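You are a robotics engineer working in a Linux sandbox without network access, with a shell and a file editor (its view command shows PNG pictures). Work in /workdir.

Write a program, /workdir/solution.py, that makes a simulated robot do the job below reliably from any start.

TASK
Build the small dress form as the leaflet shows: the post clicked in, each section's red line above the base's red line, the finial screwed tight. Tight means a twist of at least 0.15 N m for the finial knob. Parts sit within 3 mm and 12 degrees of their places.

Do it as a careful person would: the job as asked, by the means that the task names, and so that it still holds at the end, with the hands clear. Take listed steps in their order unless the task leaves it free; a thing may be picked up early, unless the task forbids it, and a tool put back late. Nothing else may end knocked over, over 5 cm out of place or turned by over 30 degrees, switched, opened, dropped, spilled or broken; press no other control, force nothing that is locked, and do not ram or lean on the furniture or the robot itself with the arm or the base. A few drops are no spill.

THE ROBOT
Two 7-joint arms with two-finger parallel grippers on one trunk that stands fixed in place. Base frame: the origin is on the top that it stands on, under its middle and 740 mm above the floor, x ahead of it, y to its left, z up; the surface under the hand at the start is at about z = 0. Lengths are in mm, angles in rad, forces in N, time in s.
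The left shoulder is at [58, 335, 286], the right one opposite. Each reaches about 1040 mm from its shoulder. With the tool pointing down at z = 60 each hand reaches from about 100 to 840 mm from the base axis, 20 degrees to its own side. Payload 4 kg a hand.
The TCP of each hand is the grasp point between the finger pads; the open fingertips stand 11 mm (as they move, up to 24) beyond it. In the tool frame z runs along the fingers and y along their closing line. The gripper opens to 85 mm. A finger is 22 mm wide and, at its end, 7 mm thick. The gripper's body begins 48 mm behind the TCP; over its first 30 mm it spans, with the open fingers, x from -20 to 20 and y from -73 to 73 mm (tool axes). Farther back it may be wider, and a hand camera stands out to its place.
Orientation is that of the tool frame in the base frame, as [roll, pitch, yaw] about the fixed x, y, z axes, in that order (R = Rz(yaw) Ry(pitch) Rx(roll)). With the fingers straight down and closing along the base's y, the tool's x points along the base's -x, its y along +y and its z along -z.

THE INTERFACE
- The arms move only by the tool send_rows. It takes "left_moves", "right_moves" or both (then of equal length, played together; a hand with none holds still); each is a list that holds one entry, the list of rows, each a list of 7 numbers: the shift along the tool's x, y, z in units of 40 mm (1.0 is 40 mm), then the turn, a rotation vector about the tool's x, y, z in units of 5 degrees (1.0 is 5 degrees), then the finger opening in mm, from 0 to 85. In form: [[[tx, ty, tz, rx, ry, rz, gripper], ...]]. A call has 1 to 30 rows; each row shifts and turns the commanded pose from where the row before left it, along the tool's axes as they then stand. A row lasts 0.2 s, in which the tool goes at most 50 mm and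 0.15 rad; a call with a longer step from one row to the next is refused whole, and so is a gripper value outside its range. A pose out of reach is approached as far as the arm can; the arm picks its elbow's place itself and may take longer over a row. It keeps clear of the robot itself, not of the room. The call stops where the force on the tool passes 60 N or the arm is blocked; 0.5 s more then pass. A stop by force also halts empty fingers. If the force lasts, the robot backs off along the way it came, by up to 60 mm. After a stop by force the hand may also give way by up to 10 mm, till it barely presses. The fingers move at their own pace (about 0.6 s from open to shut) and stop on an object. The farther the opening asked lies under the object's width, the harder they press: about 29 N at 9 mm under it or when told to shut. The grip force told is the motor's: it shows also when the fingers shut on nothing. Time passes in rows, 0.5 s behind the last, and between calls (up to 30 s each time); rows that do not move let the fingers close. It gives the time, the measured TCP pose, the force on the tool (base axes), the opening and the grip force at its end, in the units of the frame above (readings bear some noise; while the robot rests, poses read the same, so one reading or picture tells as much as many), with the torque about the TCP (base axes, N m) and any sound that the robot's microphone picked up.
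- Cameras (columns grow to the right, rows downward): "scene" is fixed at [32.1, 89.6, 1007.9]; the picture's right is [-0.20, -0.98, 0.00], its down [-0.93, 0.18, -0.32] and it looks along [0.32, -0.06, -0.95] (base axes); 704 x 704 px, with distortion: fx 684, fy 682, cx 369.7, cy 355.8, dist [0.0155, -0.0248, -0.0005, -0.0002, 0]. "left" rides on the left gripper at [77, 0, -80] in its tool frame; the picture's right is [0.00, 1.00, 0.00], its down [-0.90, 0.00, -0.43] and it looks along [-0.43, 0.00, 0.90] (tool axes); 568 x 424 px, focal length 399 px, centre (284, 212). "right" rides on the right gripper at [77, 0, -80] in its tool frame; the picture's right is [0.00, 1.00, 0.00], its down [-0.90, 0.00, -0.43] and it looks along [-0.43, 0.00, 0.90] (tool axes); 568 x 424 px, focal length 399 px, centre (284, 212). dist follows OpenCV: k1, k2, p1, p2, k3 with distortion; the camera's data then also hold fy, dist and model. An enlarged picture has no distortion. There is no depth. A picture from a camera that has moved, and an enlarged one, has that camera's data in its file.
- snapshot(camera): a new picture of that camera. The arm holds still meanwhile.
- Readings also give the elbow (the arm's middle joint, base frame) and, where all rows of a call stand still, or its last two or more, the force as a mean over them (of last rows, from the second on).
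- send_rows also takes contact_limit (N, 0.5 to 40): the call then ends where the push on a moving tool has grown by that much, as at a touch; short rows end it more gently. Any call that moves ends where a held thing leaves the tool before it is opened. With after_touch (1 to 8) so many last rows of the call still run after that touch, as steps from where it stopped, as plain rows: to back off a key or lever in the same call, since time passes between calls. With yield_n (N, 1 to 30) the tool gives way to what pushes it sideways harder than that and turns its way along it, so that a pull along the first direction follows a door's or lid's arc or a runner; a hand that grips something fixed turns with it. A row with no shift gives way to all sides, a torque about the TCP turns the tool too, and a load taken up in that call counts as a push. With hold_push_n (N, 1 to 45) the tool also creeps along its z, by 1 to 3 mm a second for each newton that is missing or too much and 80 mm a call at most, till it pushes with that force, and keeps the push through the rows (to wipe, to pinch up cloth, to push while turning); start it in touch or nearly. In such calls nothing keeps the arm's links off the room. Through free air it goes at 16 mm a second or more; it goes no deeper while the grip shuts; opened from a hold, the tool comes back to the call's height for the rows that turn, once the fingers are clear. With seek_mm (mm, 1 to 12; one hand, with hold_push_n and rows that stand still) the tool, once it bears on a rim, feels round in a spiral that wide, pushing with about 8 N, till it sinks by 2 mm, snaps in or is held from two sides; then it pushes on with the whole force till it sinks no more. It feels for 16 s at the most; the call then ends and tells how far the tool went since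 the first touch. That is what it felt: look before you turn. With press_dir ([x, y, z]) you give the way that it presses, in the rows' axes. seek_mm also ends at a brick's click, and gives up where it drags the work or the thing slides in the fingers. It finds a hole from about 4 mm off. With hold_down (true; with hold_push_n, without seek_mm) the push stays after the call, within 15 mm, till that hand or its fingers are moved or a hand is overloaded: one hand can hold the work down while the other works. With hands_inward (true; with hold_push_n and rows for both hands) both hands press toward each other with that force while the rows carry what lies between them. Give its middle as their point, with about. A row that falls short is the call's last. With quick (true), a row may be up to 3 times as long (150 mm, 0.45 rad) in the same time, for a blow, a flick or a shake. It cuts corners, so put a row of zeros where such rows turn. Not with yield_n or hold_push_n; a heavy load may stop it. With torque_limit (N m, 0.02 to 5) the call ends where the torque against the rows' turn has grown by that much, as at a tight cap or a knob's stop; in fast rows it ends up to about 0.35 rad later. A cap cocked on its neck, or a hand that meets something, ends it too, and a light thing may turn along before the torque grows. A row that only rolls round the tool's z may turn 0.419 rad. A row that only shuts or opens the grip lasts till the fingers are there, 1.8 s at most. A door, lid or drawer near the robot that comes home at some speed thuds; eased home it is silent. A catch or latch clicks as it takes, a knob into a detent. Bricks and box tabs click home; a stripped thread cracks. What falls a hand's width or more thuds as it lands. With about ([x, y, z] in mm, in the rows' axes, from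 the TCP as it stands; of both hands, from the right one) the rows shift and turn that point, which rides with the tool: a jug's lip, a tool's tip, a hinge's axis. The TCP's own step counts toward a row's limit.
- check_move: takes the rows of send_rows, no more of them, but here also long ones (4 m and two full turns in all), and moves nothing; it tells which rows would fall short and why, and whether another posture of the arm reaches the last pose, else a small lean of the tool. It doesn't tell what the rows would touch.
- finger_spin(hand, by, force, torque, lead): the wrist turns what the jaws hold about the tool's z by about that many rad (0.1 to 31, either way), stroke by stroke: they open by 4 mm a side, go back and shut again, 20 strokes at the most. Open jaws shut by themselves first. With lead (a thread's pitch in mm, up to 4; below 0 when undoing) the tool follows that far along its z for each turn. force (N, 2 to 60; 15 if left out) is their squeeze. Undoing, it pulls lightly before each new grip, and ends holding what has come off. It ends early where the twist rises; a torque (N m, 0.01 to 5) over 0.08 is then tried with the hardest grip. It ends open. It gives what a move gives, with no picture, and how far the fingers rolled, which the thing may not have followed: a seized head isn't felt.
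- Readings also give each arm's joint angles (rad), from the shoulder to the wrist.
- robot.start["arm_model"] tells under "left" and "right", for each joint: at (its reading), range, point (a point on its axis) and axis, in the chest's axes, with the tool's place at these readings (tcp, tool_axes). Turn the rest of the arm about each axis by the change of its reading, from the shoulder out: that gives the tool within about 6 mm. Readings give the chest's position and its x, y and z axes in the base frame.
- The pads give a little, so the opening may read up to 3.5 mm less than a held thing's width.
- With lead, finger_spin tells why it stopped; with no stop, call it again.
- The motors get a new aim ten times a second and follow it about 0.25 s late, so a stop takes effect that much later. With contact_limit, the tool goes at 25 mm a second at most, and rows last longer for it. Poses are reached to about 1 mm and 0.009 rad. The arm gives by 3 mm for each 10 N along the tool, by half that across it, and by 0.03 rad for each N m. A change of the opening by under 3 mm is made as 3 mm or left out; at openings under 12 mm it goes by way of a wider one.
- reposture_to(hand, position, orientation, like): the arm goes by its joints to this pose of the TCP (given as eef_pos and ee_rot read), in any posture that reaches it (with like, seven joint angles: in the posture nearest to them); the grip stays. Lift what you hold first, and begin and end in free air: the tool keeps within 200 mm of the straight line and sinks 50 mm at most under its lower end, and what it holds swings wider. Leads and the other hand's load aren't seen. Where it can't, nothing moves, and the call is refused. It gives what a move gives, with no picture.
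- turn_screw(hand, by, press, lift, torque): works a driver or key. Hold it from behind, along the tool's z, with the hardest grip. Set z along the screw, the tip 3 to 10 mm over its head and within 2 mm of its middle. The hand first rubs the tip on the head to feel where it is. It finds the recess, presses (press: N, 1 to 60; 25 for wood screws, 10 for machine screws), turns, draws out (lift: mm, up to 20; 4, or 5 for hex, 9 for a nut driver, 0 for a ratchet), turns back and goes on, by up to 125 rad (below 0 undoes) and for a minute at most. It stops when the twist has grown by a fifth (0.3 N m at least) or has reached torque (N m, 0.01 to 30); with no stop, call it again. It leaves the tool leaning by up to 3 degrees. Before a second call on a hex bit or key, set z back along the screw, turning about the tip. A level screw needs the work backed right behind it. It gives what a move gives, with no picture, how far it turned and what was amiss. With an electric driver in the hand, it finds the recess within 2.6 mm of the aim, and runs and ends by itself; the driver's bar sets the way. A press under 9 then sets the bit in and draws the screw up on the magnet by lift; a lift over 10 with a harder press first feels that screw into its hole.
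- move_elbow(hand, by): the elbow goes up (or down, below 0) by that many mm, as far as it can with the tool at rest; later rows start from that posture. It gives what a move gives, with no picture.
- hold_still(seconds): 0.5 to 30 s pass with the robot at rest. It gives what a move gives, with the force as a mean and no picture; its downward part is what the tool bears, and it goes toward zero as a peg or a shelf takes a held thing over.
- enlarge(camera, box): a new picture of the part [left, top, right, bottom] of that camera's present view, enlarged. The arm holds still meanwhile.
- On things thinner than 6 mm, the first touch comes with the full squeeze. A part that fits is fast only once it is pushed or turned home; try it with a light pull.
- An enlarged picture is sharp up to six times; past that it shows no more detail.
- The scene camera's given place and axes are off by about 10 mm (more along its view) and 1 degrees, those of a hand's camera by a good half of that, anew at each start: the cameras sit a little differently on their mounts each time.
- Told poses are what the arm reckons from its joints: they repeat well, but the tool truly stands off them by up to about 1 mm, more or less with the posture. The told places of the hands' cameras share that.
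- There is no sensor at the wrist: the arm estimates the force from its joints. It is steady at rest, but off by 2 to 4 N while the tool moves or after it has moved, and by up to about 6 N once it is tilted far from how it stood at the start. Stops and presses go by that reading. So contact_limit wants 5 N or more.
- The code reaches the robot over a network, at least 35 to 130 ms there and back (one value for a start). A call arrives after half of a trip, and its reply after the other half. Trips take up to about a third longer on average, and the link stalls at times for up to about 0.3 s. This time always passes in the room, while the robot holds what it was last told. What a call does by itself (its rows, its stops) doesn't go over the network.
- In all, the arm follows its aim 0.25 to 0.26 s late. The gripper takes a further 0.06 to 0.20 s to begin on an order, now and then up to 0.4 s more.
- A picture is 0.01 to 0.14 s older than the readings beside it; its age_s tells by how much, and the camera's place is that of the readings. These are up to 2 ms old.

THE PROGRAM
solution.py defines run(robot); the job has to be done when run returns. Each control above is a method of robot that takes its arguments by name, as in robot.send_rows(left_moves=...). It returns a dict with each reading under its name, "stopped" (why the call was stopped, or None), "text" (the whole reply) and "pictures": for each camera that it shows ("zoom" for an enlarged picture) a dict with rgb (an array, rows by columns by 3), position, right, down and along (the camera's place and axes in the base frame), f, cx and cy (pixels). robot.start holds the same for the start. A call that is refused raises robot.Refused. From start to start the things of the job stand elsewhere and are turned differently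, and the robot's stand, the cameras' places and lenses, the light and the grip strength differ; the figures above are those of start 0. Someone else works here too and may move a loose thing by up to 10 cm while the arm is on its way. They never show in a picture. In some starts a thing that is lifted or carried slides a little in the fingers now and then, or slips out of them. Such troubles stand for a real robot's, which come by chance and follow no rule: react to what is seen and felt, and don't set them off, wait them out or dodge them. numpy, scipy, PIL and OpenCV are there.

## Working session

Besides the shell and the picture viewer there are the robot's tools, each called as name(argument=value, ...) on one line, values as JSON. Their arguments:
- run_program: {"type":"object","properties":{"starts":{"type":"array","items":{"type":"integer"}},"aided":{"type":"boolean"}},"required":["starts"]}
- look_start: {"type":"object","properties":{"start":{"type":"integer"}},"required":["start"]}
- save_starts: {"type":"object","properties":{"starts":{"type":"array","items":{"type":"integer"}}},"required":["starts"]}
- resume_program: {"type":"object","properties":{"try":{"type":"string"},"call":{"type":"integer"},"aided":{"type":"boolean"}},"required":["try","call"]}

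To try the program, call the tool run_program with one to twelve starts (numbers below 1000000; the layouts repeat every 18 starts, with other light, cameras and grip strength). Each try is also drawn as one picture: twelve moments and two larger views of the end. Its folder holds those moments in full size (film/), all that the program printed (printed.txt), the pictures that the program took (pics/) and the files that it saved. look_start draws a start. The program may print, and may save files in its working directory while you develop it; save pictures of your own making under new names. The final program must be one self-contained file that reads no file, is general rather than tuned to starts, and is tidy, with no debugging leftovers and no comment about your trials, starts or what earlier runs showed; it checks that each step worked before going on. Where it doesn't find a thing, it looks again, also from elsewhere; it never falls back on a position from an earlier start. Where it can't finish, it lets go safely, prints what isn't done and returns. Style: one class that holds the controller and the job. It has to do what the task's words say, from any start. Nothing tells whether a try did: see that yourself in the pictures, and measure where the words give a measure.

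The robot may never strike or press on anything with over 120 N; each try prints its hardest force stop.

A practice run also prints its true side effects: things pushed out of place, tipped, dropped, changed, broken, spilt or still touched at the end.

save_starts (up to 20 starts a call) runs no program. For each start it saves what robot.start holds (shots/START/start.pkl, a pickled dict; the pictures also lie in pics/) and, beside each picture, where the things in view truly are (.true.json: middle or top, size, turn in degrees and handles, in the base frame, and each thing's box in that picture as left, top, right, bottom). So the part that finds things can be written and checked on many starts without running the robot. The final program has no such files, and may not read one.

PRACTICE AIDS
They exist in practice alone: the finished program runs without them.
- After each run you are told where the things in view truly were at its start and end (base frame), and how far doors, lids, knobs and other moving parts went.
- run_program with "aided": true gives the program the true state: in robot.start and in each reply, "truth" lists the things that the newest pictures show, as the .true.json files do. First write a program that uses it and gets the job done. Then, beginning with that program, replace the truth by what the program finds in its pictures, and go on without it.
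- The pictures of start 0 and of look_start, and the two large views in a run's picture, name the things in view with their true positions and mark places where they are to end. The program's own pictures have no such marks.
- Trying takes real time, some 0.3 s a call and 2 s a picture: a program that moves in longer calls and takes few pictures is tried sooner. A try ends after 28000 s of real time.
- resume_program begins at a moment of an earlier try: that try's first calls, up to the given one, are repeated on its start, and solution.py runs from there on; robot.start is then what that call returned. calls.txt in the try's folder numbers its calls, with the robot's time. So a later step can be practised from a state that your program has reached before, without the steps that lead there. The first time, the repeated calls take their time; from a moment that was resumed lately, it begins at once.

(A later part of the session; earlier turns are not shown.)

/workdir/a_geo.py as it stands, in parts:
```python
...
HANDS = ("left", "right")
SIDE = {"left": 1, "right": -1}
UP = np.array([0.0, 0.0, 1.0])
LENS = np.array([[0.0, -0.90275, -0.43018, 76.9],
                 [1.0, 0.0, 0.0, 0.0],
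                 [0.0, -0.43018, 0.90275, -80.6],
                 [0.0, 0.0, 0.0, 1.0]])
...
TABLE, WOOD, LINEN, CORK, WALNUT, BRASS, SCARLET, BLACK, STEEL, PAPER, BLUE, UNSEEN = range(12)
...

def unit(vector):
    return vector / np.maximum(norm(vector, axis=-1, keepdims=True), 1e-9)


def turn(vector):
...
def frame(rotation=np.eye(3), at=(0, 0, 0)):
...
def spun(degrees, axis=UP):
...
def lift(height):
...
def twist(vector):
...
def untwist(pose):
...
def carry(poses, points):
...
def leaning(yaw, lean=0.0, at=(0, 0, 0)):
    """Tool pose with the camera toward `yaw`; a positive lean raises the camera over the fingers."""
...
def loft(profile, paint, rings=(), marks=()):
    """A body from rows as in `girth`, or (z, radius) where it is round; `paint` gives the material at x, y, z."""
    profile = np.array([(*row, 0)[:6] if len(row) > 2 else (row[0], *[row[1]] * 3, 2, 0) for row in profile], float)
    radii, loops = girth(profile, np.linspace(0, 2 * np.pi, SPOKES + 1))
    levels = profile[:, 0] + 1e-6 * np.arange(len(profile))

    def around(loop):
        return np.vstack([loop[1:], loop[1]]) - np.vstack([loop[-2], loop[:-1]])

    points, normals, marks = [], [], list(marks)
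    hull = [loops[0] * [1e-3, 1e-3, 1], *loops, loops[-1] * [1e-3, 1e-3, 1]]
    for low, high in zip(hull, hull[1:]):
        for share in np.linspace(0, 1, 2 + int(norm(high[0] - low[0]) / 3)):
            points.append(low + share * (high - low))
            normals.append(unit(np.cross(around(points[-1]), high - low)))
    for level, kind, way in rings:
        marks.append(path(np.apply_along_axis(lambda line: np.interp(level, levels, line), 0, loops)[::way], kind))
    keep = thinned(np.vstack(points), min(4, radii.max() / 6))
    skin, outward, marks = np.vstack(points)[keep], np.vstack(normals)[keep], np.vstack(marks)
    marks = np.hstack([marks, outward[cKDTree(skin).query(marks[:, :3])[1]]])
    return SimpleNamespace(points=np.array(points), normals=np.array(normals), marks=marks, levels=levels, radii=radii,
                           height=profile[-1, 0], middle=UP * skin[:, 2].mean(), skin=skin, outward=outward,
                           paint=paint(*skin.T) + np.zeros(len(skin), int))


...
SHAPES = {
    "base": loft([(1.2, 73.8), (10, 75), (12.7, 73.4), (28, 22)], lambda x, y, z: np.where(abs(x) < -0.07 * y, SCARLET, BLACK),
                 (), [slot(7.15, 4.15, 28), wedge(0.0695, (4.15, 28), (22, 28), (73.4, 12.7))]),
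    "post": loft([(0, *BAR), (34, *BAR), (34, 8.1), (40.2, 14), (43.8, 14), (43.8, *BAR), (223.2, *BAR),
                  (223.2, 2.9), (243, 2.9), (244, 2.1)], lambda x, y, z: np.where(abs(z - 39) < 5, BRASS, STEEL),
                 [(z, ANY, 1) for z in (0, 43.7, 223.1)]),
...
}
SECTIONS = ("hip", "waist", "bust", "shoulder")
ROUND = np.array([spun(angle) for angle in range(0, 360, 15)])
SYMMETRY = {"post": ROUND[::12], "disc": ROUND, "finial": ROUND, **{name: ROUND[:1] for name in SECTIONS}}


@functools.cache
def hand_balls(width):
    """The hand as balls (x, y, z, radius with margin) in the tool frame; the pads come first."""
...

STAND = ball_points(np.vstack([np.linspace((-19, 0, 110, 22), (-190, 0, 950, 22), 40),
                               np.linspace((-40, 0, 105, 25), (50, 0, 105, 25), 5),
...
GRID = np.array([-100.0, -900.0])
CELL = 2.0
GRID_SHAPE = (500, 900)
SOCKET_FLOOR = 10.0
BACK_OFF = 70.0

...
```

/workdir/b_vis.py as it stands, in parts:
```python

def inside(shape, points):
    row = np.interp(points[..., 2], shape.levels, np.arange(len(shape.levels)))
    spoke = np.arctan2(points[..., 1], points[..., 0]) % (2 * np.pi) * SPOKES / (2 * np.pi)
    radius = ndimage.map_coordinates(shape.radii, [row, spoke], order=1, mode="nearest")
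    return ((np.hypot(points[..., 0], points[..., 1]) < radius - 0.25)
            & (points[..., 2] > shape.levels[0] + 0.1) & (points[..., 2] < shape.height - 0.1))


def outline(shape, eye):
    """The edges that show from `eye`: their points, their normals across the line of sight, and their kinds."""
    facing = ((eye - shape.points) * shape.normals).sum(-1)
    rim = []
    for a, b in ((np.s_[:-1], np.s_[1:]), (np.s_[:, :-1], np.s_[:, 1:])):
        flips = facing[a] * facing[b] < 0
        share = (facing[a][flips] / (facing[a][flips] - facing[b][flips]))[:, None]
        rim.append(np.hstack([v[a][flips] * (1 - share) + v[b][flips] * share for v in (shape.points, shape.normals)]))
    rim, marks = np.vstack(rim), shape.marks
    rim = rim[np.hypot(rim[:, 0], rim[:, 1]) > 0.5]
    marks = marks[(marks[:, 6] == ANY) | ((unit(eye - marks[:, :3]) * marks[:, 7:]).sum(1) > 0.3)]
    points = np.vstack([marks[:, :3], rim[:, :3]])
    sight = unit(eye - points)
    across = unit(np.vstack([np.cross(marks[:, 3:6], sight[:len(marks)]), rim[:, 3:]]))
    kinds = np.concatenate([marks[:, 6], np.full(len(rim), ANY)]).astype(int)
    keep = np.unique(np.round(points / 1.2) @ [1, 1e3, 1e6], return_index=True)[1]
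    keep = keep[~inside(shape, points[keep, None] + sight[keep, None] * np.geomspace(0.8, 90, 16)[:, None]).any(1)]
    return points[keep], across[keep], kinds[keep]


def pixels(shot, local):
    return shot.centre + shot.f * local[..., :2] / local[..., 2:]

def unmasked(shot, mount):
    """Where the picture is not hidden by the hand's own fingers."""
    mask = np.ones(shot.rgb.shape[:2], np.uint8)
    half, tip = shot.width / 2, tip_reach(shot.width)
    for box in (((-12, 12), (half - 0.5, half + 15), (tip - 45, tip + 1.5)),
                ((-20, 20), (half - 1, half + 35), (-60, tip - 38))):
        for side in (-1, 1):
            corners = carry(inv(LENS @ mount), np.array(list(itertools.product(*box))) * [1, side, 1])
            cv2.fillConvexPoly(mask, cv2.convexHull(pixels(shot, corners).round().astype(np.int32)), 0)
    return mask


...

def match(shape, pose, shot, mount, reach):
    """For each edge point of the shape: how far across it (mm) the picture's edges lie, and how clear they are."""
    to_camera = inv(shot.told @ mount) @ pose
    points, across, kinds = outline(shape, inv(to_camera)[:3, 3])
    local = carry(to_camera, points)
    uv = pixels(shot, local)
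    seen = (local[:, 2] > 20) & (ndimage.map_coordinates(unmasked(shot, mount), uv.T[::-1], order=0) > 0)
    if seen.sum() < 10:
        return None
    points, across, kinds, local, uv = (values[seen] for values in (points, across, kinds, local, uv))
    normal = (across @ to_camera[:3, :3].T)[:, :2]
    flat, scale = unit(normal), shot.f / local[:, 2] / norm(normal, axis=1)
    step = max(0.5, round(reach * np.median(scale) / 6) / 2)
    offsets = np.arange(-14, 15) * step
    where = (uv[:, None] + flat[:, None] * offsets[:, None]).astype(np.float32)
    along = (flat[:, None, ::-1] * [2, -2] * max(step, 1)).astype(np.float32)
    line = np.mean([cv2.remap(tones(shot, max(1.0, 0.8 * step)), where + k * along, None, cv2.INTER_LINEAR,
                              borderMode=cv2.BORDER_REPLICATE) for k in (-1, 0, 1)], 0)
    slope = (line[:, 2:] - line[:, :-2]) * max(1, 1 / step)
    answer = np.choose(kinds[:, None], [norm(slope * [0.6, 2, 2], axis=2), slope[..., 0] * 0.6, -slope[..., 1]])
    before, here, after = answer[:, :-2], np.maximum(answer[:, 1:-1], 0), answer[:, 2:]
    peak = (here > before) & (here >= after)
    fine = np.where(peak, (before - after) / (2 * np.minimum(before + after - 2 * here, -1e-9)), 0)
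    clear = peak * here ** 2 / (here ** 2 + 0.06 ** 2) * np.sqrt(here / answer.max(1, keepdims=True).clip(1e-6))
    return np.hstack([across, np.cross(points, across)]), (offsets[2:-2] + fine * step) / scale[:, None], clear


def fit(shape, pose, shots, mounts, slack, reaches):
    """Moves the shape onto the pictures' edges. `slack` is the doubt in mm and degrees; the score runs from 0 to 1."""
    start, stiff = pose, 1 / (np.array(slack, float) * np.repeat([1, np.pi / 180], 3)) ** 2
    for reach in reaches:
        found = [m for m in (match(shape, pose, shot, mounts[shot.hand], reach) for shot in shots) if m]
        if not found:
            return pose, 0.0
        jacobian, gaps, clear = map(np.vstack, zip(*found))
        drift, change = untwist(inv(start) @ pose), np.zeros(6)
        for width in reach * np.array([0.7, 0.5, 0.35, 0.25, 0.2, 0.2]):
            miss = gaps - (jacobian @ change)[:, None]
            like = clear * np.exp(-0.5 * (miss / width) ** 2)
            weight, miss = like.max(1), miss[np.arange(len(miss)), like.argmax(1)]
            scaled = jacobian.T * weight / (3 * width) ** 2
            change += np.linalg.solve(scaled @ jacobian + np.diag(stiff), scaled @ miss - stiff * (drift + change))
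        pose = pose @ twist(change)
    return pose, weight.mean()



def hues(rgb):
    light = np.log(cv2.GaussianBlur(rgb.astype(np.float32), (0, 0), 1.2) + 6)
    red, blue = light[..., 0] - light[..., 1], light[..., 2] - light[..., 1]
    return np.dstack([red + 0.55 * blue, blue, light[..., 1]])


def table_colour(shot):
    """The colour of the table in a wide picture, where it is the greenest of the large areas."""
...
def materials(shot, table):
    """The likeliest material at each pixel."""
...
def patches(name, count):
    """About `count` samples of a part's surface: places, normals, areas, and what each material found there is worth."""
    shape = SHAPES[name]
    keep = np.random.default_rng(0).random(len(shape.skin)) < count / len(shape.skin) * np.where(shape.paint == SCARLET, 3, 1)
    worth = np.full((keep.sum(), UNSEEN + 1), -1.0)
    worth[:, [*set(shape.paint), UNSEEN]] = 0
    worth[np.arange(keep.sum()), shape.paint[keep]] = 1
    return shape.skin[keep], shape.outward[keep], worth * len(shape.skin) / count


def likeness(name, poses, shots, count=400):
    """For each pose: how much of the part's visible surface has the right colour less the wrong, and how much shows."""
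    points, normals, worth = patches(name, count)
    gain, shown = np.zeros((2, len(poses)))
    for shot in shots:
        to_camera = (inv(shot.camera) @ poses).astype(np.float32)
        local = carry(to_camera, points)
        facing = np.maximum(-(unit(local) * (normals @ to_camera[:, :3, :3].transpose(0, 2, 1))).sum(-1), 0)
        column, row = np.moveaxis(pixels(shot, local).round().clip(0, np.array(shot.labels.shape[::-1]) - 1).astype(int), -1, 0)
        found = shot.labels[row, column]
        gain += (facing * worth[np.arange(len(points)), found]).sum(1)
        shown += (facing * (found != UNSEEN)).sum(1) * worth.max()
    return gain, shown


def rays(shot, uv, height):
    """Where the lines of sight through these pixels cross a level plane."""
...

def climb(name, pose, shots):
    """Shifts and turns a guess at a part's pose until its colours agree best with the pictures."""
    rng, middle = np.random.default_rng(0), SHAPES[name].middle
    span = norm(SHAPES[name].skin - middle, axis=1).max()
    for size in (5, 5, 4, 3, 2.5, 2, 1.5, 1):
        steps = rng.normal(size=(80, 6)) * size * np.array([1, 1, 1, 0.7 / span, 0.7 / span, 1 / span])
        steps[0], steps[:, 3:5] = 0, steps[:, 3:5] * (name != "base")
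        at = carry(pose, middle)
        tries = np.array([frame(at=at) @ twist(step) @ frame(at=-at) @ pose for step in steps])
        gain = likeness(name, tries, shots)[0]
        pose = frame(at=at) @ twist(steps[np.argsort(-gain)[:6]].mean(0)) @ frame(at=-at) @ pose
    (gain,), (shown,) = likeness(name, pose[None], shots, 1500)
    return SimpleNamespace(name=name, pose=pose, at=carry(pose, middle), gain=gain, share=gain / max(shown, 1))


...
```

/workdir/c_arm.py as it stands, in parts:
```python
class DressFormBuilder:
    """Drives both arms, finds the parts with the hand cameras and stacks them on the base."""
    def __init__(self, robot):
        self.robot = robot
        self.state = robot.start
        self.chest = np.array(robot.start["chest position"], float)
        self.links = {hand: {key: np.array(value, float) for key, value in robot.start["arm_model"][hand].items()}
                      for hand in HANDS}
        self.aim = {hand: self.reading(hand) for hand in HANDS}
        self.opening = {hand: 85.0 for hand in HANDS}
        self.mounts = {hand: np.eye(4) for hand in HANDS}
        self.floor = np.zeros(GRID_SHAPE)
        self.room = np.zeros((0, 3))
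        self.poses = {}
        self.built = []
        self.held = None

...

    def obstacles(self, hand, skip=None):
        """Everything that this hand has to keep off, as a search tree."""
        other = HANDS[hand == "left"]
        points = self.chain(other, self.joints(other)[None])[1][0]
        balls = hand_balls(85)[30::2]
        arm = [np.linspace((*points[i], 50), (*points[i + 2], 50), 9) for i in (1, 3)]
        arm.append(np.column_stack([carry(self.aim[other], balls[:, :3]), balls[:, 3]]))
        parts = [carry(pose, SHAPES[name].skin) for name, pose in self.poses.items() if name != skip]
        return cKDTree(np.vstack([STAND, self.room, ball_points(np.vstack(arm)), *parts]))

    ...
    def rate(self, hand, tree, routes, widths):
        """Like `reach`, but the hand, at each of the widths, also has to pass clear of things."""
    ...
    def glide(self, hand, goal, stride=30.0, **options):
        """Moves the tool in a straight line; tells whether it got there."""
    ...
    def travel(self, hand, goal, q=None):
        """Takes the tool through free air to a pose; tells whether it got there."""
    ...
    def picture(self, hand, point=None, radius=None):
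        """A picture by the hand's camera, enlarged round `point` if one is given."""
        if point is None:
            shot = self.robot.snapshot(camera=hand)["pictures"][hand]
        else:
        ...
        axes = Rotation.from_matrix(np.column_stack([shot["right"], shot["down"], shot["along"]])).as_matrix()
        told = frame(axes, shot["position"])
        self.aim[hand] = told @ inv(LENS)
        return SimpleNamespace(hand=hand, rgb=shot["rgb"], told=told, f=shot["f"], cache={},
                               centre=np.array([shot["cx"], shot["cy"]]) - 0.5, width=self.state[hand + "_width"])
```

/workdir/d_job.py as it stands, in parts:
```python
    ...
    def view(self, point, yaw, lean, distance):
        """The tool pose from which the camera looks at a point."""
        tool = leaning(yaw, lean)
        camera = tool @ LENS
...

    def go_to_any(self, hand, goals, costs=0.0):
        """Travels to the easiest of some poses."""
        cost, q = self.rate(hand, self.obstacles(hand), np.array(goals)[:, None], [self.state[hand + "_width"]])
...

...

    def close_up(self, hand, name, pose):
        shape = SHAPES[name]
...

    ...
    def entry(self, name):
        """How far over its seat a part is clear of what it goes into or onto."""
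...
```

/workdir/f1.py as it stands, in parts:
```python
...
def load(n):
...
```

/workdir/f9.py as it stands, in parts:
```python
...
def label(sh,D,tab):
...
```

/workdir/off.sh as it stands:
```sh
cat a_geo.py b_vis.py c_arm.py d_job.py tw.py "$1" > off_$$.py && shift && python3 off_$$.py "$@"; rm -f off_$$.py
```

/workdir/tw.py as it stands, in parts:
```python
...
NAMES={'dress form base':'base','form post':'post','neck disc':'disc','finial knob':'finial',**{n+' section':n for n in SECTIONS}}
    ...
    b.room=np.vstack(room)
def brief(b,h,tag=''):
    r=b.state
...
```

View /workdir/v/a.png

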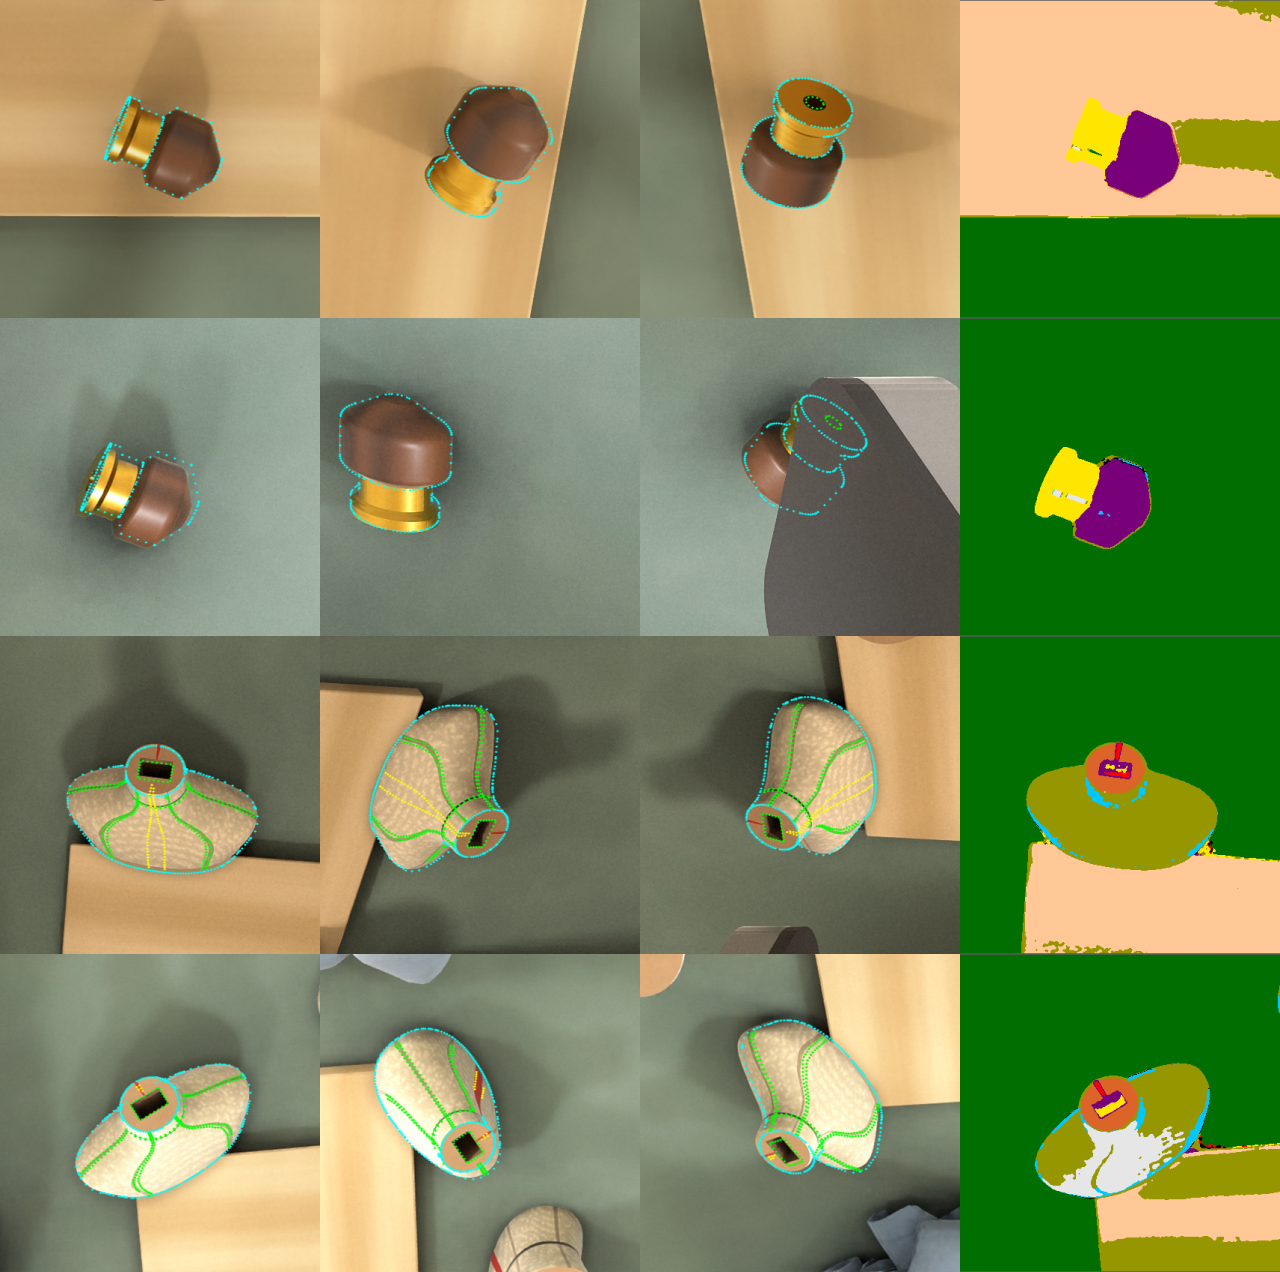

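```bash
cd /workdir; python3 - <<'E'
import json,glob
for n in range(18):
    T={}
    for f in glob.glob(f'shots/{n}/pics/*.true.json'):
        for t in json.load(open(f))['things']: T[t['name']]=t
    print(n,[(k[:9],T[k]['centre'][:2],T[k]['yaw']) for k in ('dress form leaflet','post parts board','torso parts board','dress form base') if k in T])
E
python3 - <<'E'
s=open('/workdir/b_vis.py').read()
i=s.index('def climb(')
s=s[:i].replace("worth[:, [*set(shape.paint), UNSEEN]] = 0","worth[:, [*set(shape.paint), PAPER, UNSEEN]] = 0").replace('\n\n\n\ndef hues','\n\n\ndef hues')
s+='''def places(name, shot, tree, count):
    """Up to `count` places in a picture from above that look like the part and that nothing in `tree` hides."""
    shape, (turns, heights) = SHAPES[name], rests(name)
    scale = shot.f / shot.camera[2, 3]
    size, stride = int(0.7 * shape.radii.max() * scale) + 1, int(scale * (12 if name == "base" else 6)) + 1
    dense = ndimage.uniform_filter(np.isin(shot.labels, shape.paint).astype(float), size)[::stride, ::stride]
    uv = np.argwhere(dense > (0.5 if name == "post" else 0.7))[:, ::-1] * stride
    spots = rays(shot, uv, 20)
    hidden = tree.query(np.linspace(spots, shot.camera[:3, 3], 40), distance_upper_bound=16)[0].min(0) < 16
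    keep = ~hidden & (np.abs(spots[:, :2] - (380, 0)) < (380, 600)).all(1)
    uv, spots, found = uv[keep], spots[keep], []
    if keep.any():
        poses = np.repeat(turns[:, None], len(uv), 1)
        poses[..., :3, 3] += [rays(shot, uv, height + 6) for height in heights]
        gain, shown = np.array([likeness(name, row, [shot], 120) for row in poses]).transpose(1, 0, 2)
        gain = (gain * (gain > 0.3 * shown)).max(0)
        while gain.max() > 0 and len(found) < count:
            found.append(spots[gain.argmax()])
            gain[norm(spots - found[-1], axis=1) < 1.3 * shape.span] = 0
    return found


def climb(name, pose, shots):
    """Shifts and turns a guess at a part's pose until its colours agree best with the pictures."""
    shape, rng = SHAPES[name], np.random.default_rng(0)
    tilt = 0.7 * (name != "base") / shape.span
    for size in (5, 5, 4, 3, 2.5, 2, 1.5, 1):
        steps, middle = rng.normal(size=(80, 6)) * size * [1, 1, 1, tilt, tilt, 1 / shape.span], frame(at=carry(pose, shape.middle))
        gain = likeness(name, np.array([middle @ twist(step) @ inv(middle) @ pose for step in steps]), shots)[0]
        pose = middle @ twist(steps[np.argsort(-gain)[:6]].mean(0)) @ inv(middle) @ pose
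    return pose


def recognise(name, place, shots, covers=()):
    """The best score and pose of a part near a place: colours propose ways in which it may lie, and edges decide."""
    shape, (turns, heights) = SHAPES[name], rests(name)
    grid = np.array(list(itertools.product(range(-12, 13, 4), range(-12, 13, 4), [6]))) + place * [1, 1, 0]
    poses = np.repeat(turns[:, None], len(grid), 1)
    poses[..., :3, 3] += grid + heights[:, None, None] * UP
    tries = np.array([row[likeness(name, row, shots, 120)[0].argmax()] for row in poses])
    chosen = []
    for pose in tries[np.argsort(-likeness(name, tries, shots, 1500)[0])]:
        if len(chosen) < 3 and all(np.trace(pose[:3, :3].T @ other[:3, :3]) < 2 for other in chosen):
            chosen.append(pose)

    def settle(pose):
        pose = fit(name, pose, shots, (5, 5, 5, 8, 8, 8), (8, 5, 3, 2), covers)[0]
        scores = [fit(name, pose, [shot], (2, 2, 2, 0.7, 0.7, 0.7), (2, 1.5), covers)[1] for shot in shots]
        return np.mean([score for score in scores if score] or 0), pose

    best = max((settle(climb(name, pose, shots)) for pose in chosen), key=lambda result: result[0])
    if name == "base":
        turned = best[1] @ np.array([spun(angle) for angle in range(0, 360, 3)])
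        other = turned[likeness(name, turned, shots, 6000)[0].argmax()]
    else:
        other = best[1] @ spun(180)
    return max(best, settle(other), key=lambda result: result[0])
'''
s=s.replace('''def outline(shape, eye):
    """The edges that show from `eye`: their points, their normals across the line of sight, and their kinds."""''','''def outline(shape, eye, covers):
    """The edges that show from `eye` past the covers: their points, their normals across the sight, and their kinds."""''')
s=s.replace('''    keep = keep[~inside(shape, points[keep, None] + sight[keep, None] * np.geomspace(0.8, 90, 16)[:, None]).any(1)]
''','''    keep = keep[~inside(shape, points[keep, None] + sight[keep, None] * np.geomspace(0.8, 90, 16)[:, None]).any(1)]
    for name, pose in covers:
        lines = points[keep, None] + sight[keep, None] * np.arange(0, 250, 5.0)[:, None]
        keep = keep[~inside(SHAPES[name], carry(inv(pose), lines), 1.5).any(1)]
''')
s=s.replace('''def inside(shape, points):''','''def inside(shape, points, margin=-0.2):''')
s=s.replace('''< radius - 0.25)
            & (points[..., 2] > shape.levels[0] + 0.1) & (points[..., 2] < shape.height - 0.1))''','''< radius + margin)
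            & (points[..., 2] > shape.levels[0] - margin / 2) & (points[..., 2] < shape.height + margin / 2))''')
s=s.replace('def unmasked(shot, mount):','def unmasked(shot):').replace("carry(inv(LENS @ mount), np.array(list(itertools.product(*box))) * [1, side, 1])","carry(inv(shot.camera) @ shot.tool, np.array(list(itertools.product(*box))) * [1, side, 1])")
s=s.replace('''def match(shape, pose, shot, mount, reach):''','''def match(shape, pose, shot, reach, covers):''').replace("to_camera = inv(shot.told @ mount) @ pose\n    points, across, kinds = outline(shape, inv(to_camera)[:3, 3])","to_camera = inv(shot.camera) @ pose\n    points, across, kinds = outline(shape, inv(to_camera)[:3, 3], covers)").replace("unmasked(shot, mount), uv","unmasked(shot), uv")
s=s.replace("    if seen.sum() < 10:","    if seen.sum() < 10 + 0.15 * len(seen):")
s=s.replace('''def fit(shape, pose, shots, mounts, slack, reaches):
    """Moves the shape onto the pictures' edges. `slack` is the doubt in mm and degrees; the score runs from 0 to 1."""
    start, stiff = pose, 1 / (np.array(slack, float) * np.repeat([1, np.pi / 180], 3)) ** 2
''','''def fit(name, pose, shots, slack, reaches, covers=()):
    """Moves a part onto the pictures' edges. `slack` is the doubt in mm and degrees; the score runs from 0 to 1."""
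    shape, middle = SHAPES[name], frame(at=SHAPES[name].middle)
    start, stiff = pose, 1 / (np.array(slack, float) * np.repeat([1, np.pi / 180], 3)) ** 2
    stiff[5] *= 1e8 if name in ("disc", "finial") else 1
''').replace("match(shape, pose, shot, mounts[shot.hand], reach)","match(shape, pose, shot, reach, covers)")
s=s.replace("untwist(inv(start) @ pose), np.zeros(6)","untwist(inv(start @ middle) @ pose @ middle), np.zeros(6)").replace("pose = pose @ twist(change)","pose = pose @ middle @ twist(change) @ inv(middle)").replace("np.cross(points, across)","np.cross(points - shape.middle, across)")
open('/workdir/b_vis.py','w').write(s)
s=open('/workdir/a_geo.py').read()
s=s.replace('''    return SimpleNamespace(points=np.array(points), normals=np.array(normals), marks=marks, levels=levels, radii=radii,
                           height=profile[-1, 0], middle=UP * skin[:, 2].mean(), skin=skin, outward=outward,
                           paint=paint(*skin.T) + np.zeros(len(skin), int))''','''    middle = UP * skin[:, 2].mean()
    return SimpleNamespace(points=np.array(points), normals=np.array(normals), marks=marks, levels=levels, radii=radii,
                           height=profile[-1, 0], middle=middle, span=norm(skin - middle, axis=1).max(), skin=skin,
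                           outward=outward, paint=paint(*skin.T) + np.zeros(len(skin), int))''')
s=s.replace('''SECTIONS = ("hip", "waist", "bust", "shoulder")
''','''SECTIONS = ("hip", "waist", "bust", "shoulder")
ORDER = ("post", *SECTIONS, "disc", "finial")
KINDS = (("base",), ("post",), SECTIONS, ("disc", "finial"))
''')
open('/workdir/a_geo.py','w').write(s)
s=open('/workdir/c_arm.py').read()
i=s.index('        told = frame(axes')
s=s[:i]+'''        told = frame(axes, shot["position"])
        self.aim[hand] = told @ inv(LENS)
        return SimpleNamespace(rgb=shot["rgb"], tool=self.aim[hand], camera=told @ self.mounts[hand], f=shot["f"], cache={},
                               centre=np.array([shot["cx"], shot["cy"]]) - 0.5, width=self.state[hand + "_width"])
'''
s=s.replace('''        self.floor = np.zeros(GRID_SHAPE)
        self.room = np.zeros((0, 3))
''','''        self.table = {}
        self.sightings = np.zeros((2, *GRID_SHAPE))
        self.floor = np.zeros(GRID_SHAPE)
        self.room = np.zeros((0, 3))
''')
s=s.replace("def obstacles(self, hand, skip=None):","def obstacles(self, hand, *skip):").replace("if name != skip]","if name not in skip]")
open('/workdir/c_arm.py','w').write(s)
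E
cat > d_look.py <<'E'

    # Looking

    def view(self, point, yaw, lean, distance):
        """The tool pose from which the camera looks at a point."""
        tool = leaning(yaw, lean)
        camera = tool @ LENS
        return frame(tool[:3, :3], point - camera[:3, 2] * distance - camera[:3, 3])

    def go_to_any(self, hand, goals, costs=0.0):
        """Travels to the easiest of some poses."""
        cost, q = self.rate(hand, self.obstacles(hand), np.array(goals)[:, None], [self.state[hand + "_width"]])
        cost = cost + costs
        return any(self.travel(hand, goals[i], q[i]) for i in np.argsort(cost)[:3] if np.isfinite(cost[i]))

    def face(self, hand, point, yaw, lean, distance):
        """Aims the camera at a point, from about the direction given."""
        turns = np.array([0, -20, 20, -45, 45])
        return self.go_to_any(hand, [self.view(point, yaw + more, lean, distance) for more in turns], np.abs(turns) / 25)

    def park(self, hand):
        if abs(self.aim[hand][1, 3]) < 440 or self.aim[hand][2, 3] < 400:
            self.go_to_any(hand, [leaning(-yaw * SIDE[hand], 0, (250, 470 * SIDE[hand], 430)) for yaw in (0, 60, 120)])

    def look(self, hand, point=None, radius=None):
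        """A picture with the material of each pixel."""
        shot = self.picture(hand, point, radius)
        if hand not in self.table:
            self.table[hand] = table_colour(shot)
        shot.labels = np.where(unmasked(shot), materials(shot, self.table[hand]), UNSEEN)
        shot.labels[[0, -1]] = shot.labels[:, [0, -1]] = UNSEEN
        return shot

    def map_room(self, shots):
        """Places the leaflet by its lower edge, and the wall behind it."""
        paper = []
        for shot in shots:
            white = ndimage.binary_opening(shot.labels == PAPER, np.ones((5, 5)))
            areas, count = ndimage.label(white)
            paper.append(rays(shot, np.argwhere(white & (np.bincount(areas.ravel())[areas] > 800))[:, ::-1], 0))
        paper = np.vstack(paper)
        paper = paper[(paper[:, 0] > 250) & (np.abs(paper[:, 1]) < 400)]
        if len(paper) < 1000:
            raise Unfinished("the leaflet is not in sight")
        edges = []
        for angle in range(-15, 16):
            local = carry(spun(-angle), paper)
            edges.append((angle, local[local[:, 0] < np.percentile(local[:, 0], 0.2) + 18]))
        angle, edge = max(edges, key=lambda entry: len(entry[1]))
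        leaflet = spun(angle) @ frame(at=(np.percentile(edge[:, 0], 10) - 5, np.percentile(edge[:, 1], [1, 99]).mean(), 0))
        self.room = np.vstack([carry(leaflet, sheet_points((0, -220, 0), (0, 440, 0), (135, 0, 265), 10)),
                               sheet_points((leaflet[0, 3] + 185, -900, 0), (0, 1800, 0), (0, 0, 1000), 20),
                               sheet_points((-100, -SIDE_ROOM, 0), (1000, 0, 0), (0, 0, 1000), 20)])

    def map_ground(self, shots):
        """Adds what the pictures show of the boards and of the cloth that lies about."""
        cells = np.dstack([*(np.indices(GRID_SHAPE) * CELL + GRID[:, None, None]), np.full(GRID_SHAPE, 5.0)])
        for shot in shots:
            self.sightings += [labels_at(shot, cells) == material for material in (TABLE, WOOD)]
        nearest = ndimage.distance_transform_edt(self.sightings.sum(0) == 0, return_distances=False, return_indices=True)
        board = ndimage.binary_opening((self.sightings[1] > self.sightings[0])[tuple(nearest)], np.ones((9, 9)))
        self.floor = BOARD * ndimage.binary_dilation(board, np.ones((5, 5)))
        space = np.array([cells[::5, ::5] + UP * height for height in (5, 35, 65, 95)])
        seen = np.array([labels_at(shot, space) for shot in shots])
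        cloth = (seen == BLUE).any(0) & np.isin(seen, (BLUE, STEEL, BLACK, UNSEEN)).all(0) & ((seen != UNSEEN).sum(0) > 1)
        self.room = np.vstack([self.room, space[np.logical_and.accumulate(ndimage.binary_opening(cloth, np.ones((1, 3, 3))))]])

    def covers(self, name):
        """The fitted parts that may hide some of the base or the post, in its own frame."""
        return [(other, inv(self.poses[name]) @ self.poses[other]) for other in self.built if other != name]

    def place_base(self, pose):
        """Notes where the base stands; what is built on it goes along."""
        pose = frame(at=pose[:3, 3] * [1, 1, 0]) @ spun(np.degrees(np.arctan2(pose[1, 0], pose[0, 0])))
        for name in self.built:
            self.poses[name] = pose @ inv(self.poses["base"]) @ self.poses[name]
        self.poses["base"] = pose

    def calibrate(self, hand):
        """Finds how the camera sits on the hand, from views of the base all round; tells whether they agree."""
        middle, views = carry(self.poses["base"], 20 * UP), []
        for yaw, lean, distance in ((150, 25, 400), (150, 0, 270), (90, 0, 270), (30, 0, 270), (-30, 0, 270), (-60, -20, 300)):
            if self.face(hand, middle, -SIDE[hand] * yaw, lean, distance):
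                shot = self.picture(hand, middle, 100)
                pose, score = fit("base", self.poses["base"], [shot], (15, 15, 15, 2, 2, 5), (16, 10, 6, 3, 2, 1.2, 1))
                if score > 0.35:
                    views.append((shot.tool @ LENS, inv(shot.camera) @ pose @ lift(20)))
        if len(views) < 4:
            return False

        def misses(x):
            base = inv(frame(turn(UP * x[8]) @ self.poses["base"][:3, :3], (x[6], x[7], 20)))
            gaps = np.array([untwist(base @ told @ twist(x[:6]) @ seen) for told, seen in views])
            return np.concatenate([(gaps * [1, 1, 0.5, 50, 50, 100]).ravel(), x[:6] * np.repeat([0.05, 25], 3)])

        answer = least_squares(misses, [0] * 6 + [*middle[:2], 0], loss="soft_l1", f_scale=0.5)
        self.mounts[hand] = twist(answer.x[:6])
        self.place_base(frame(turn(UP * answer.x[8]) @ self.poses["base"][:3, :3], (*answer.x[6:8], 0)))
        return np.sort(np.abs(answer.fun[:-6]).reshape(-1, 6).max(1))[-2] < 2.5

    def survey(self, middle, yaw, names):
        """Looks at the table round `middle` from above and from two sides, and tells which of the parts it finds."""
        hand, middle = HANDS[int(middle[1] < 0)], np.array([*middle[:2], 0.0])
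        self.park(HANDS[hand == "left"])
        if not self.face(hand, middle, yaw, 25, 620):
            return []
        wide = [self.look(hand)]
        tree, marks = self.obstacles(hand, *names, *(self.built if "base" in names else ())), []
        for kind in ([name for name in kind if name in names] for kind in KINDS):
            for name in kind:
                for place in places(name, wide[0], tree, len(kind) + 1):
                    if all(mark.kind != kind or norm(mark.place - place) > SHAPES[name].span for mark in marks):
                        marks.append(SimpleNamespace(kind=kind, place=place, radius=1.1 * SHAPES[name].span + 22, shots=[]))
        if not marks:
            return []
        middle = np.mean([mark.place for mark in marks], 0)
        for side in (0, 90 * SIDE[hand], -90 * SIDE[hand]):
            if not side or self.face(hand, middle, side, -10, 480):
                wide += [self.look(hand)] if side else []
                for mark in marks:
                    if labels_at(wide[-1], mark.place) != UNSEEN:
                        mark.shots.append(self.look(hand, mark.place, mark.radius))
        self.map_ground(wide)
        results = [(*recognise(name, mark.place, mark.shots, self.covers(name) if name == "base" and self.built else ()), name)
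                   for mark in marks if len(mark.shots) > 1 for name in mark.kind]
        found = {}
        for score, pose, name in sorted(results, key=lambda result: -result[0]):
            at = carry(pose, SHAPES[name].middle)
            if score > 0.42 and name not in found and at[2] < 75 and all(norm(at - other) > 20 for other in found.values()):
                found[name] = at
                if name == "base":
                    self.place_base(pose)
                else:
                    self.poses[name] = pose
        return list(found)

    def search(self, wanted, near=None):
        """Looks over the table, first round `near`, until it has seen the wanted parts."""
        wanted = set(wanted)
        stations = [((330, 230), 0), ((330, -230), 0), ((200, 260), 180), ((200, -260), 180), ((300, 10), 90),
                    ((450, 330), 0), ((450, -330), 0), ((300, 450), 90), ((300, -450), -90), ((300, -10), -90)]
        if near is not None:
            stations = [(near, 0), (near, 180), *sorted(stations, key=lambda station: norm(near[:2] - station[0]))]
        for middle, yaw in stations:
            loose = [name for name in ORDER if name not in self.built]
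            names = [name for kind in KINDS if wanted & set(kind) for name in kind if name in loose or name == "base"]
            wanted -= set(self.survey(middle, yaw, names))
            if not wanted:
                return
        raise Unfinished("cannot find the " + " and the ".join(sorted(wanted)))

    def get_bearings(self):
        """Maps the room, finds the base, calibrates both cameras on it and finds the other parts."""
        for hand in HANDS:
            self.glide(hand, lift(max(0, 420 - self.aim[hand][2, 3])) @ self.aim[hand])
        self.room = np.vstack([sheet_points((570, -900, 0), (0, 1800, 0), (0, 0, 1000), 20),
                               sheet_points((0, -900, 280), (0, 1800, 0), (600, 0, 0), 20)])
        shots = []
        for hand in HANDS:
            self.park(HANDS[hand == "left"])
            self.face(hand, np.array([330, 200 * SIDE[hand], 0]), 0, 25, 620)
            shots.append(self.look(hand))
        self.map_room(shots)
        self.search(["base"], np.array([300, -10]))
        for hand in HANDS[::-1]:
            self.park(HANDS[hand == "left"])
            if not self.calibrate(hand):
                self.search(["base"], self.poses["base"][:3, 3])
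                self.calibrate(hand)
        self.search(ORDER)
E
python3 - <<'E'
s=open('/workdir/b_vis.py').read()
s=s.replace('''        column, row = np.moveaxis(pixels(shot, local).round().clip(0, np.array(shot.labels.shape[::-1]) - 1).astype(int), -1, 0)
        found = shot.labels[row, column]
''','''        found = labels_at(shot, carry(poses, points))
''').replace('''        to_camera = (inv(shot.camera) @ poses).astype(np.float32)
        local = carry(to_camera, points)
        facing = np.maximum(-(unit(local) * (normals @ to_camera[:, :3, :3].transpose(0, 2, 1))).sum(-1), 0)
''','''        eyes = carry(inv(poses), [shot.camera[:3, 3]])[:, 0]
        facing = np.maximum(unit(eyes - SHAPES[name].middle) @ normals.T, 0)
''').replace('''@functools.cache
def rests(''','''def labels_at(shot, points):
    uv = pixels(shot, carry(inv(shot.camera), points)).round().clip(0, np.array(shot.labels.shape[::-1]) - 1).astype(int)
    return shot.labels[uv[..., 1], uv[..., 0]]


@functools.cache
def rests(''')
open('/workdir/b_vis.py','w').write(s)
s=open('/workdir/a_geo.py').read()
s=s.replace('''STAND = ball_points''','''def sheet_points(corner, along, across, pitch):
    lines = [np.linspace(0, 1, int(norm(side) / pitch) + 1)[:, None] * side for side in (along, across)]
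    return (corner + lines[0][:, None] + lines[1]).reshape(-1, 3)


STAND = ball_points''').replace('''SOCKET_FLOOR = 10.0
''','''BOARD = 9.0
SIDE_ROOM = 670.0
SOCKET_FLOOR = 10.0
''').replace('''def unit(vector):''','''class Unfinished(Exception):
    """The job cannot go on."""


def unit(vector):''')
open('/workdir/a_geo.py','w').write(s)
E
```

```text
0 [('dress for', [608.0, -21.0], -87.0), ('post part', [362.0, -277.0], -91.0), ('torso par', [363.0, 288.0], -91.0), ('dress for', [397.0, 10.0], 89.0)]
1 [('dress for', [542.0, -107.0], -91.0), ('post part', [315.0, -335.0], -90.0), ('torso par', [276.0, 195.0], -85.0), ('dress for', [320.0, -50.0], -94.0)]
2 [('dress for', [618.0, -54.0], -89.0), ('post part', [358.0, -300.0], -84.0), ('torso par', [344.0, 221.0], -86.0), ('dress for', [392.0, -39.0], 100.0)]
3 [('dress for', [484.0, -108.0], -88.0), ('post part', [230.0, -345.0], -89.0), ('torso par', [252.0, 160.0], -90.0), ('dress for', [221.0, -95.0], 166.0)]
4 [('dress for', [568.0, -55.0], -89.0), ('post part', [277.0, -321.0], -100.0), ('torso par', [307.0, 227.0], -84.0), ('dress for', [356.0, -33.0], -102.0)]
5 [('dress for', [518.0, -33.0], -90.0), ('post part', [283.0, -329.0], -96.0), ('torso par', [252.0, 210.0], -90.0), ('dress for', [198.0, -42.0], -164.0)]
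6 [('dress for', [609.0, 70.0], -87.0), ('post part', [366.0, -206.0], -81.0), ('torso par', [340.0, 298.0], -90.0), ('dress for', [370.0, 59.0], -98.0)]
7 [('dress for', [562.0, 10.0], -90.0), ('post part', [302.0, -240.0], -90.0), ('torso par', [302.0, 260.0], -90.0), ('dress for', [319.0, 8.0], -97.0)]
8 [('dress for', [514.0, 76.0], -89.0), ('post part', [252.0, -190.0], -90.0), ('torso par', [256.0, 329.0], -94.0), ('dress for', [215.0, 55.0], 165.0)]
9 [('dress for', [612.0, -40.0], -90.0), ('post part', [380.0, -298.0], -89.0), ('torso par', [380.0, 218.0], -94.0), ('dress for', [317.0, -36.0], 66.0)]
10 [('dress for', [607.0, -59.0], -89.0), ('post part', [340.0, -368.0], -93.0), ('torso par', [346.0, 191.0], -84.0), ('dress for', [405.0, -90.0], -94.0)]
11 [('dress for', [562.0, -40.0], -90.0), ('post part', [287.0, -316.0], -109.0), ('torso par', [324.0, 219.0], -97.0), ('dress for', [351.0, -42.0], -11.0)]
12 [('dress for', [550.0, -42.0], -87.0), ('post part', [281.0, -313.0], -92.0), ('torso par', [302.0, 210.0], -90.0), ('dress for', [310.0, -34.0], 12.0)]
13 [('dress for', [504.0, -69.0], -89.0), ('post part', [248.0, -246.0], -93.0), ('torso par', [252.0, 260.0], -90.0), ('dress for', [255.0, 12.0], -104.0)]
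14 [('dress for', [605.0, -136.0], -90.0), ('post part', [345.0, -389.0], -87.0), ('torso par', [340.0, 128.0], -92.0), ('dress for', [353.0, -133.0], -17.0)]
15 [('dress for', [558.0, -51.0], -93.0), ('post part', [275.0, -296.0], -95.0), ('torso par', [300.0, 222.0], -90.0), ('dress for', [342.0, -41.0], -89.0)]
16 [('dress for', [605.0, -121.0], -93.0), ('post part', [340.0, -360.0], -87.0), ('torso par', [328.0, 160.0], -92.0), ('dress for', [366.0, -93.0], -6.0)]
17 [('dress for', [559.0, -56.0], -90.0), ('post part', [296.0, -287.0], -91.0), ('torso par', [314.0, 229.0], -98.0), ('dress for', [279.0, -25.0], -91.0)]
```

```bash
cd /workdir; sed -i 's/sheet_points((-100, -SIDE_ROOM, 0), (1000/sheet_points((-100, leaflet[1, 3] - 620, 0), (1000/' d_look.py; sed -i '/^SIDE_ROOM/d' a_geo.py
python3 - <<'E'
s=open('d_job.py').read(); i=s.index('    def close_up'); open('d_job_old.py','w').write(s); open('e_job.py','w').write('')
s=open('tw.py').read()
a=s.index('def brief('); 
s=s[:a]+'''
TR=[]
def say(*a): TR.append(' '.join(str(x) for x in a))
def extra(r): return [l[:260] for l in r['text'].split('\\n') if l and not any(l.startswith(k) for k in('chest','left_','right_','time_s','left joints','right joints','truth'))]
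def brief(b,h,tag=''):
    r=b.state; say(' ',tag,'t',r['time_s'],h,r[h+'_eef_pos'],'F',r[h+'_force'],'w',r[h+'_width'],r[h+'_finger_force'],'q',r[h+'_joint angles'])
def draw(name,pose,shot,covers=()):
    im=np.ascontiguousarray(shot.rgb).copy()
    tc=inv(shot.camera)@pose; P,_,K=outline(SHAPES[name],inv(tc)[:3,3],covers); L=carry(tc,P)
    for uv,kind in zip(pixels(shot,L[L[:,2]>20]),K[L[:,2]>20]):
        if np.abs(uv).max()<3000: cv2.circle(im,tuple(int(round(x*16)) for x in uv),14,[(0,255,255),(0,255,0),(255,255,0),(255,0,255)][kind],-1,cv2.LINE_AA,4)
    return im
def sheet(ims,out,cols=3):
    from PIL import Image
    ims=[cv2.resize(i,(ims[0].shape[1],ims[0].shape[0])) for i in ims]; ims+=[ims[0]*0]*(-len(ims)%cols)
    Image.fromarray(np.vstack([np.hstack(ims[i:i+cols]) for i in range(0,len(ims),cols)])).save(out)
def desc(p):
    yaw=np.degrees(np.arctan2(p[0,1],-p[1,1])); R=(spun(-yaw)@p); return f'y{yaw:.0f} L{np.degrees(np.arctan2(R[0,2],-R[2,2])):.0f} {p[:3,3].round()}'
def pd(name,p): return f"{carry(p,UP*SHAPES[name].height/2).round(1)} tilt {np.degrees(np.arccos(np.clip(p[2,2],-1,1))):.1f} yaw {np.degrees(np.arctan2(p[1,0],p[0,0])):.1f}"
def deg(p): return untwist(p)*[1,1,1,57.3,57.3,57.3]
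LOG=[]
def log(tag,name,pose,shot,score,covers=()):
    im=draw(name,pose,shot,covers); cv2.putText(im,f'{len(LOG)} {tag} {score:.2f}',(5,26),0,.9,(255,255,0),2); LOG.append(cv2.resize(im,(426,318),interpolation=cv2.INTER_AREA))
def flush():
    for i in range(0,len(LOG),12): sheet(LOG[i:i+12],f'log{i//12}.png',4)
    open('trace.txt','w').write('\\n'.join(TR)+'\\n')
def dump(b): return {k:v for k,v in vars(b).items() if k not in('robot','state','links','chest')}
def save(b,f='state.pkl'): pickle.dump(dump(b),open(f,'wb'))
def load_shot(path,width,mount=np.eye(4)):
    import json
    from PIL import Image
    j=json.load(open(path+'.json')); axes=Rotation.from_matrix(np.column_stack([j['right'],j['down'],j['along']])).as_matrix(); told=frame(axes,j['position'])
    return SimpleNamespace(rgb=np.array(Image.open(path+'.png').convert('RGB')),tool=told@inv(LENS),camera=told@mount,f=j['f'],cache={},centre=np.array([j['cx'],j['cy']])-.5,width=width)
class Spy:
    def __init__(s,r): s.r=r; s.start=r.start; s.Refused=r.Refused; s.n=0; s.T={t['name']:t for t in r.start.get('truth',[])}; s.t=0
    def __getattr__(s,k):
        def f(**kw):
            s.n+=1
            try: r=getattr(s.r,k)(**kw)
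            except s.Refused as e: say('     ! refused',k,str(e)[:200]); raise
            s.t=r.get('time_s',s.t); x=extra(r) if k not in('snapshot','enlarge') else []
            if x or r.get('stopped'): say('     !',s.n,s.t,k,x or r['stopped'])
            for t in r.get('truth',[]): s.T[t['name']]=t
            return r
        return f
def trace(*names):
    for n in names:
        def w(s,*a,_f=getattr(DressFormBuilder,n),_n=n,**k):
            show=lambda x: x if isinstance(x,(str,int,float,list,tuple,bool,np.bool_)) or x is None else x.round() if getattr(x,'ndim',0)==1 else '.'
            say(f'[{s.robot.n} t{s.robot.t:.0f}]',_n,*map(show,a)); r=_f(s,*a,**k)
            if r is not None: say('   ->',_n,show(r))
            return r
        setattr(DressFormBuilder,n,w)
_rec=recognise
def recognise(name,place,shots,covers=()):
    s,p=_rec(name,place,shots,covers)
    if s>.33: say('    rec',name,len(shots),round(s,2),pd(name,p))
    return s,p
def data(n):
    import glob
    return pickle.load(open(glob.glob(f'/workdir/runs/*_start{n}/data.pkl')[0],'rb'))
COLS=np.array([(0,110,0),(255,200,150),(150,150,0),(220,100,40),(120,0,120),(255,230,0),(255,0,0),(0,0,0),(0,200,255),(230,230,230),(0,0,255),(90,90,90)],np.uint8)
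def plot(b,T=None):
    im=np.dstack([b.floor*12+60*(b.sightings.sum(0)>0)]*3).astype(np.uint8); px=lambda p:((np.atleast_2d(p)[:,:2]-GRID)/CELL).round().astype(int).clip(0,np.array(GRID_SHAPE)-1).T
    im[tuple(px(b.room))]=(80,160,255)
    for n,p in b.poses.items(): im[tuple(px(carry(p,SHAPES[n].skin)))]=COLS[SHAPES[n].paint]
    im=np.ascontiguousarray(im)
    for n,t in (T or {}).items():
        if 'size' in t and ('board' in n or 'leaflet' in n):
            c=carry(frame(at=t['centre'])@spun(t['yaw']),np.array([(1,1,0),(1,-1,0),(-1,-1,0),(-1,1,0)])*t['size']/2); cv2.polylines(im,[px(c).T[:,::-1].astype(np.int32)],True,(0,255,0),1)
        if 'corners' in t: cv2.polylines(im,[px(np.array(t['corners'])).T[:,::-1].astype(np.int32)],True,(0,255,0),1)
    return im[50:420,90:810][::-1,::-1]
'''
open('tw.py','w').write(s)
E
echo 'cat a_geo.py b_vis.py c_arm.py d_look.py e_job.py tw.py "$@" > solution.py' > mk.sh
echo 'export OMP_NUM_THREADS=1 OPENBLAS_NUM_THREADS=1; cat a_geo.py b_vis.py c_arm.py d_look.py e_job.py tw.py "$1" > off_$$.py && shift && python3 off_$$.py "$@"; rm -f off_$$.py' > off.sh
cat > e7.py <<'E'
trace('survey','calibrate','search')
def run(robot):
    import traceback
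    from PIL import Image
    r=Spy(robot); b=DressFormBuilder(r); t0=time.process_time()
    try: b.get_bearings()
    except Exception: say(traceback.format_exc())
    finally:
        for k,t in r.T.items():
            if k in NAMES and NAMES[k] in b.poses:
                n=NAMES[k]; p=b.poses[n]; say('ERR',n,(carry(p,UP*SHAPES[n].height/2)-t['centre']).round(1),'tilt',round(np.degrees(np.arccos(p[2,2]))),t['tilt'],'yaw',round((np.degrees(np.arctan2(p[1,0],p[0,0]))-t['yaw']+180)%360-180) if n in (*SECTIONS,'base') else '')
        say('END calls',r.n,'t',r.t,'cpu',round(time.process_time()-t0)); save(b); flush(); Image.fromarray(plot(b,r.T)).save('map.png')
E
sh mk.sh e7.py; python3 -c "import solution"
```

```text
(no output)
```

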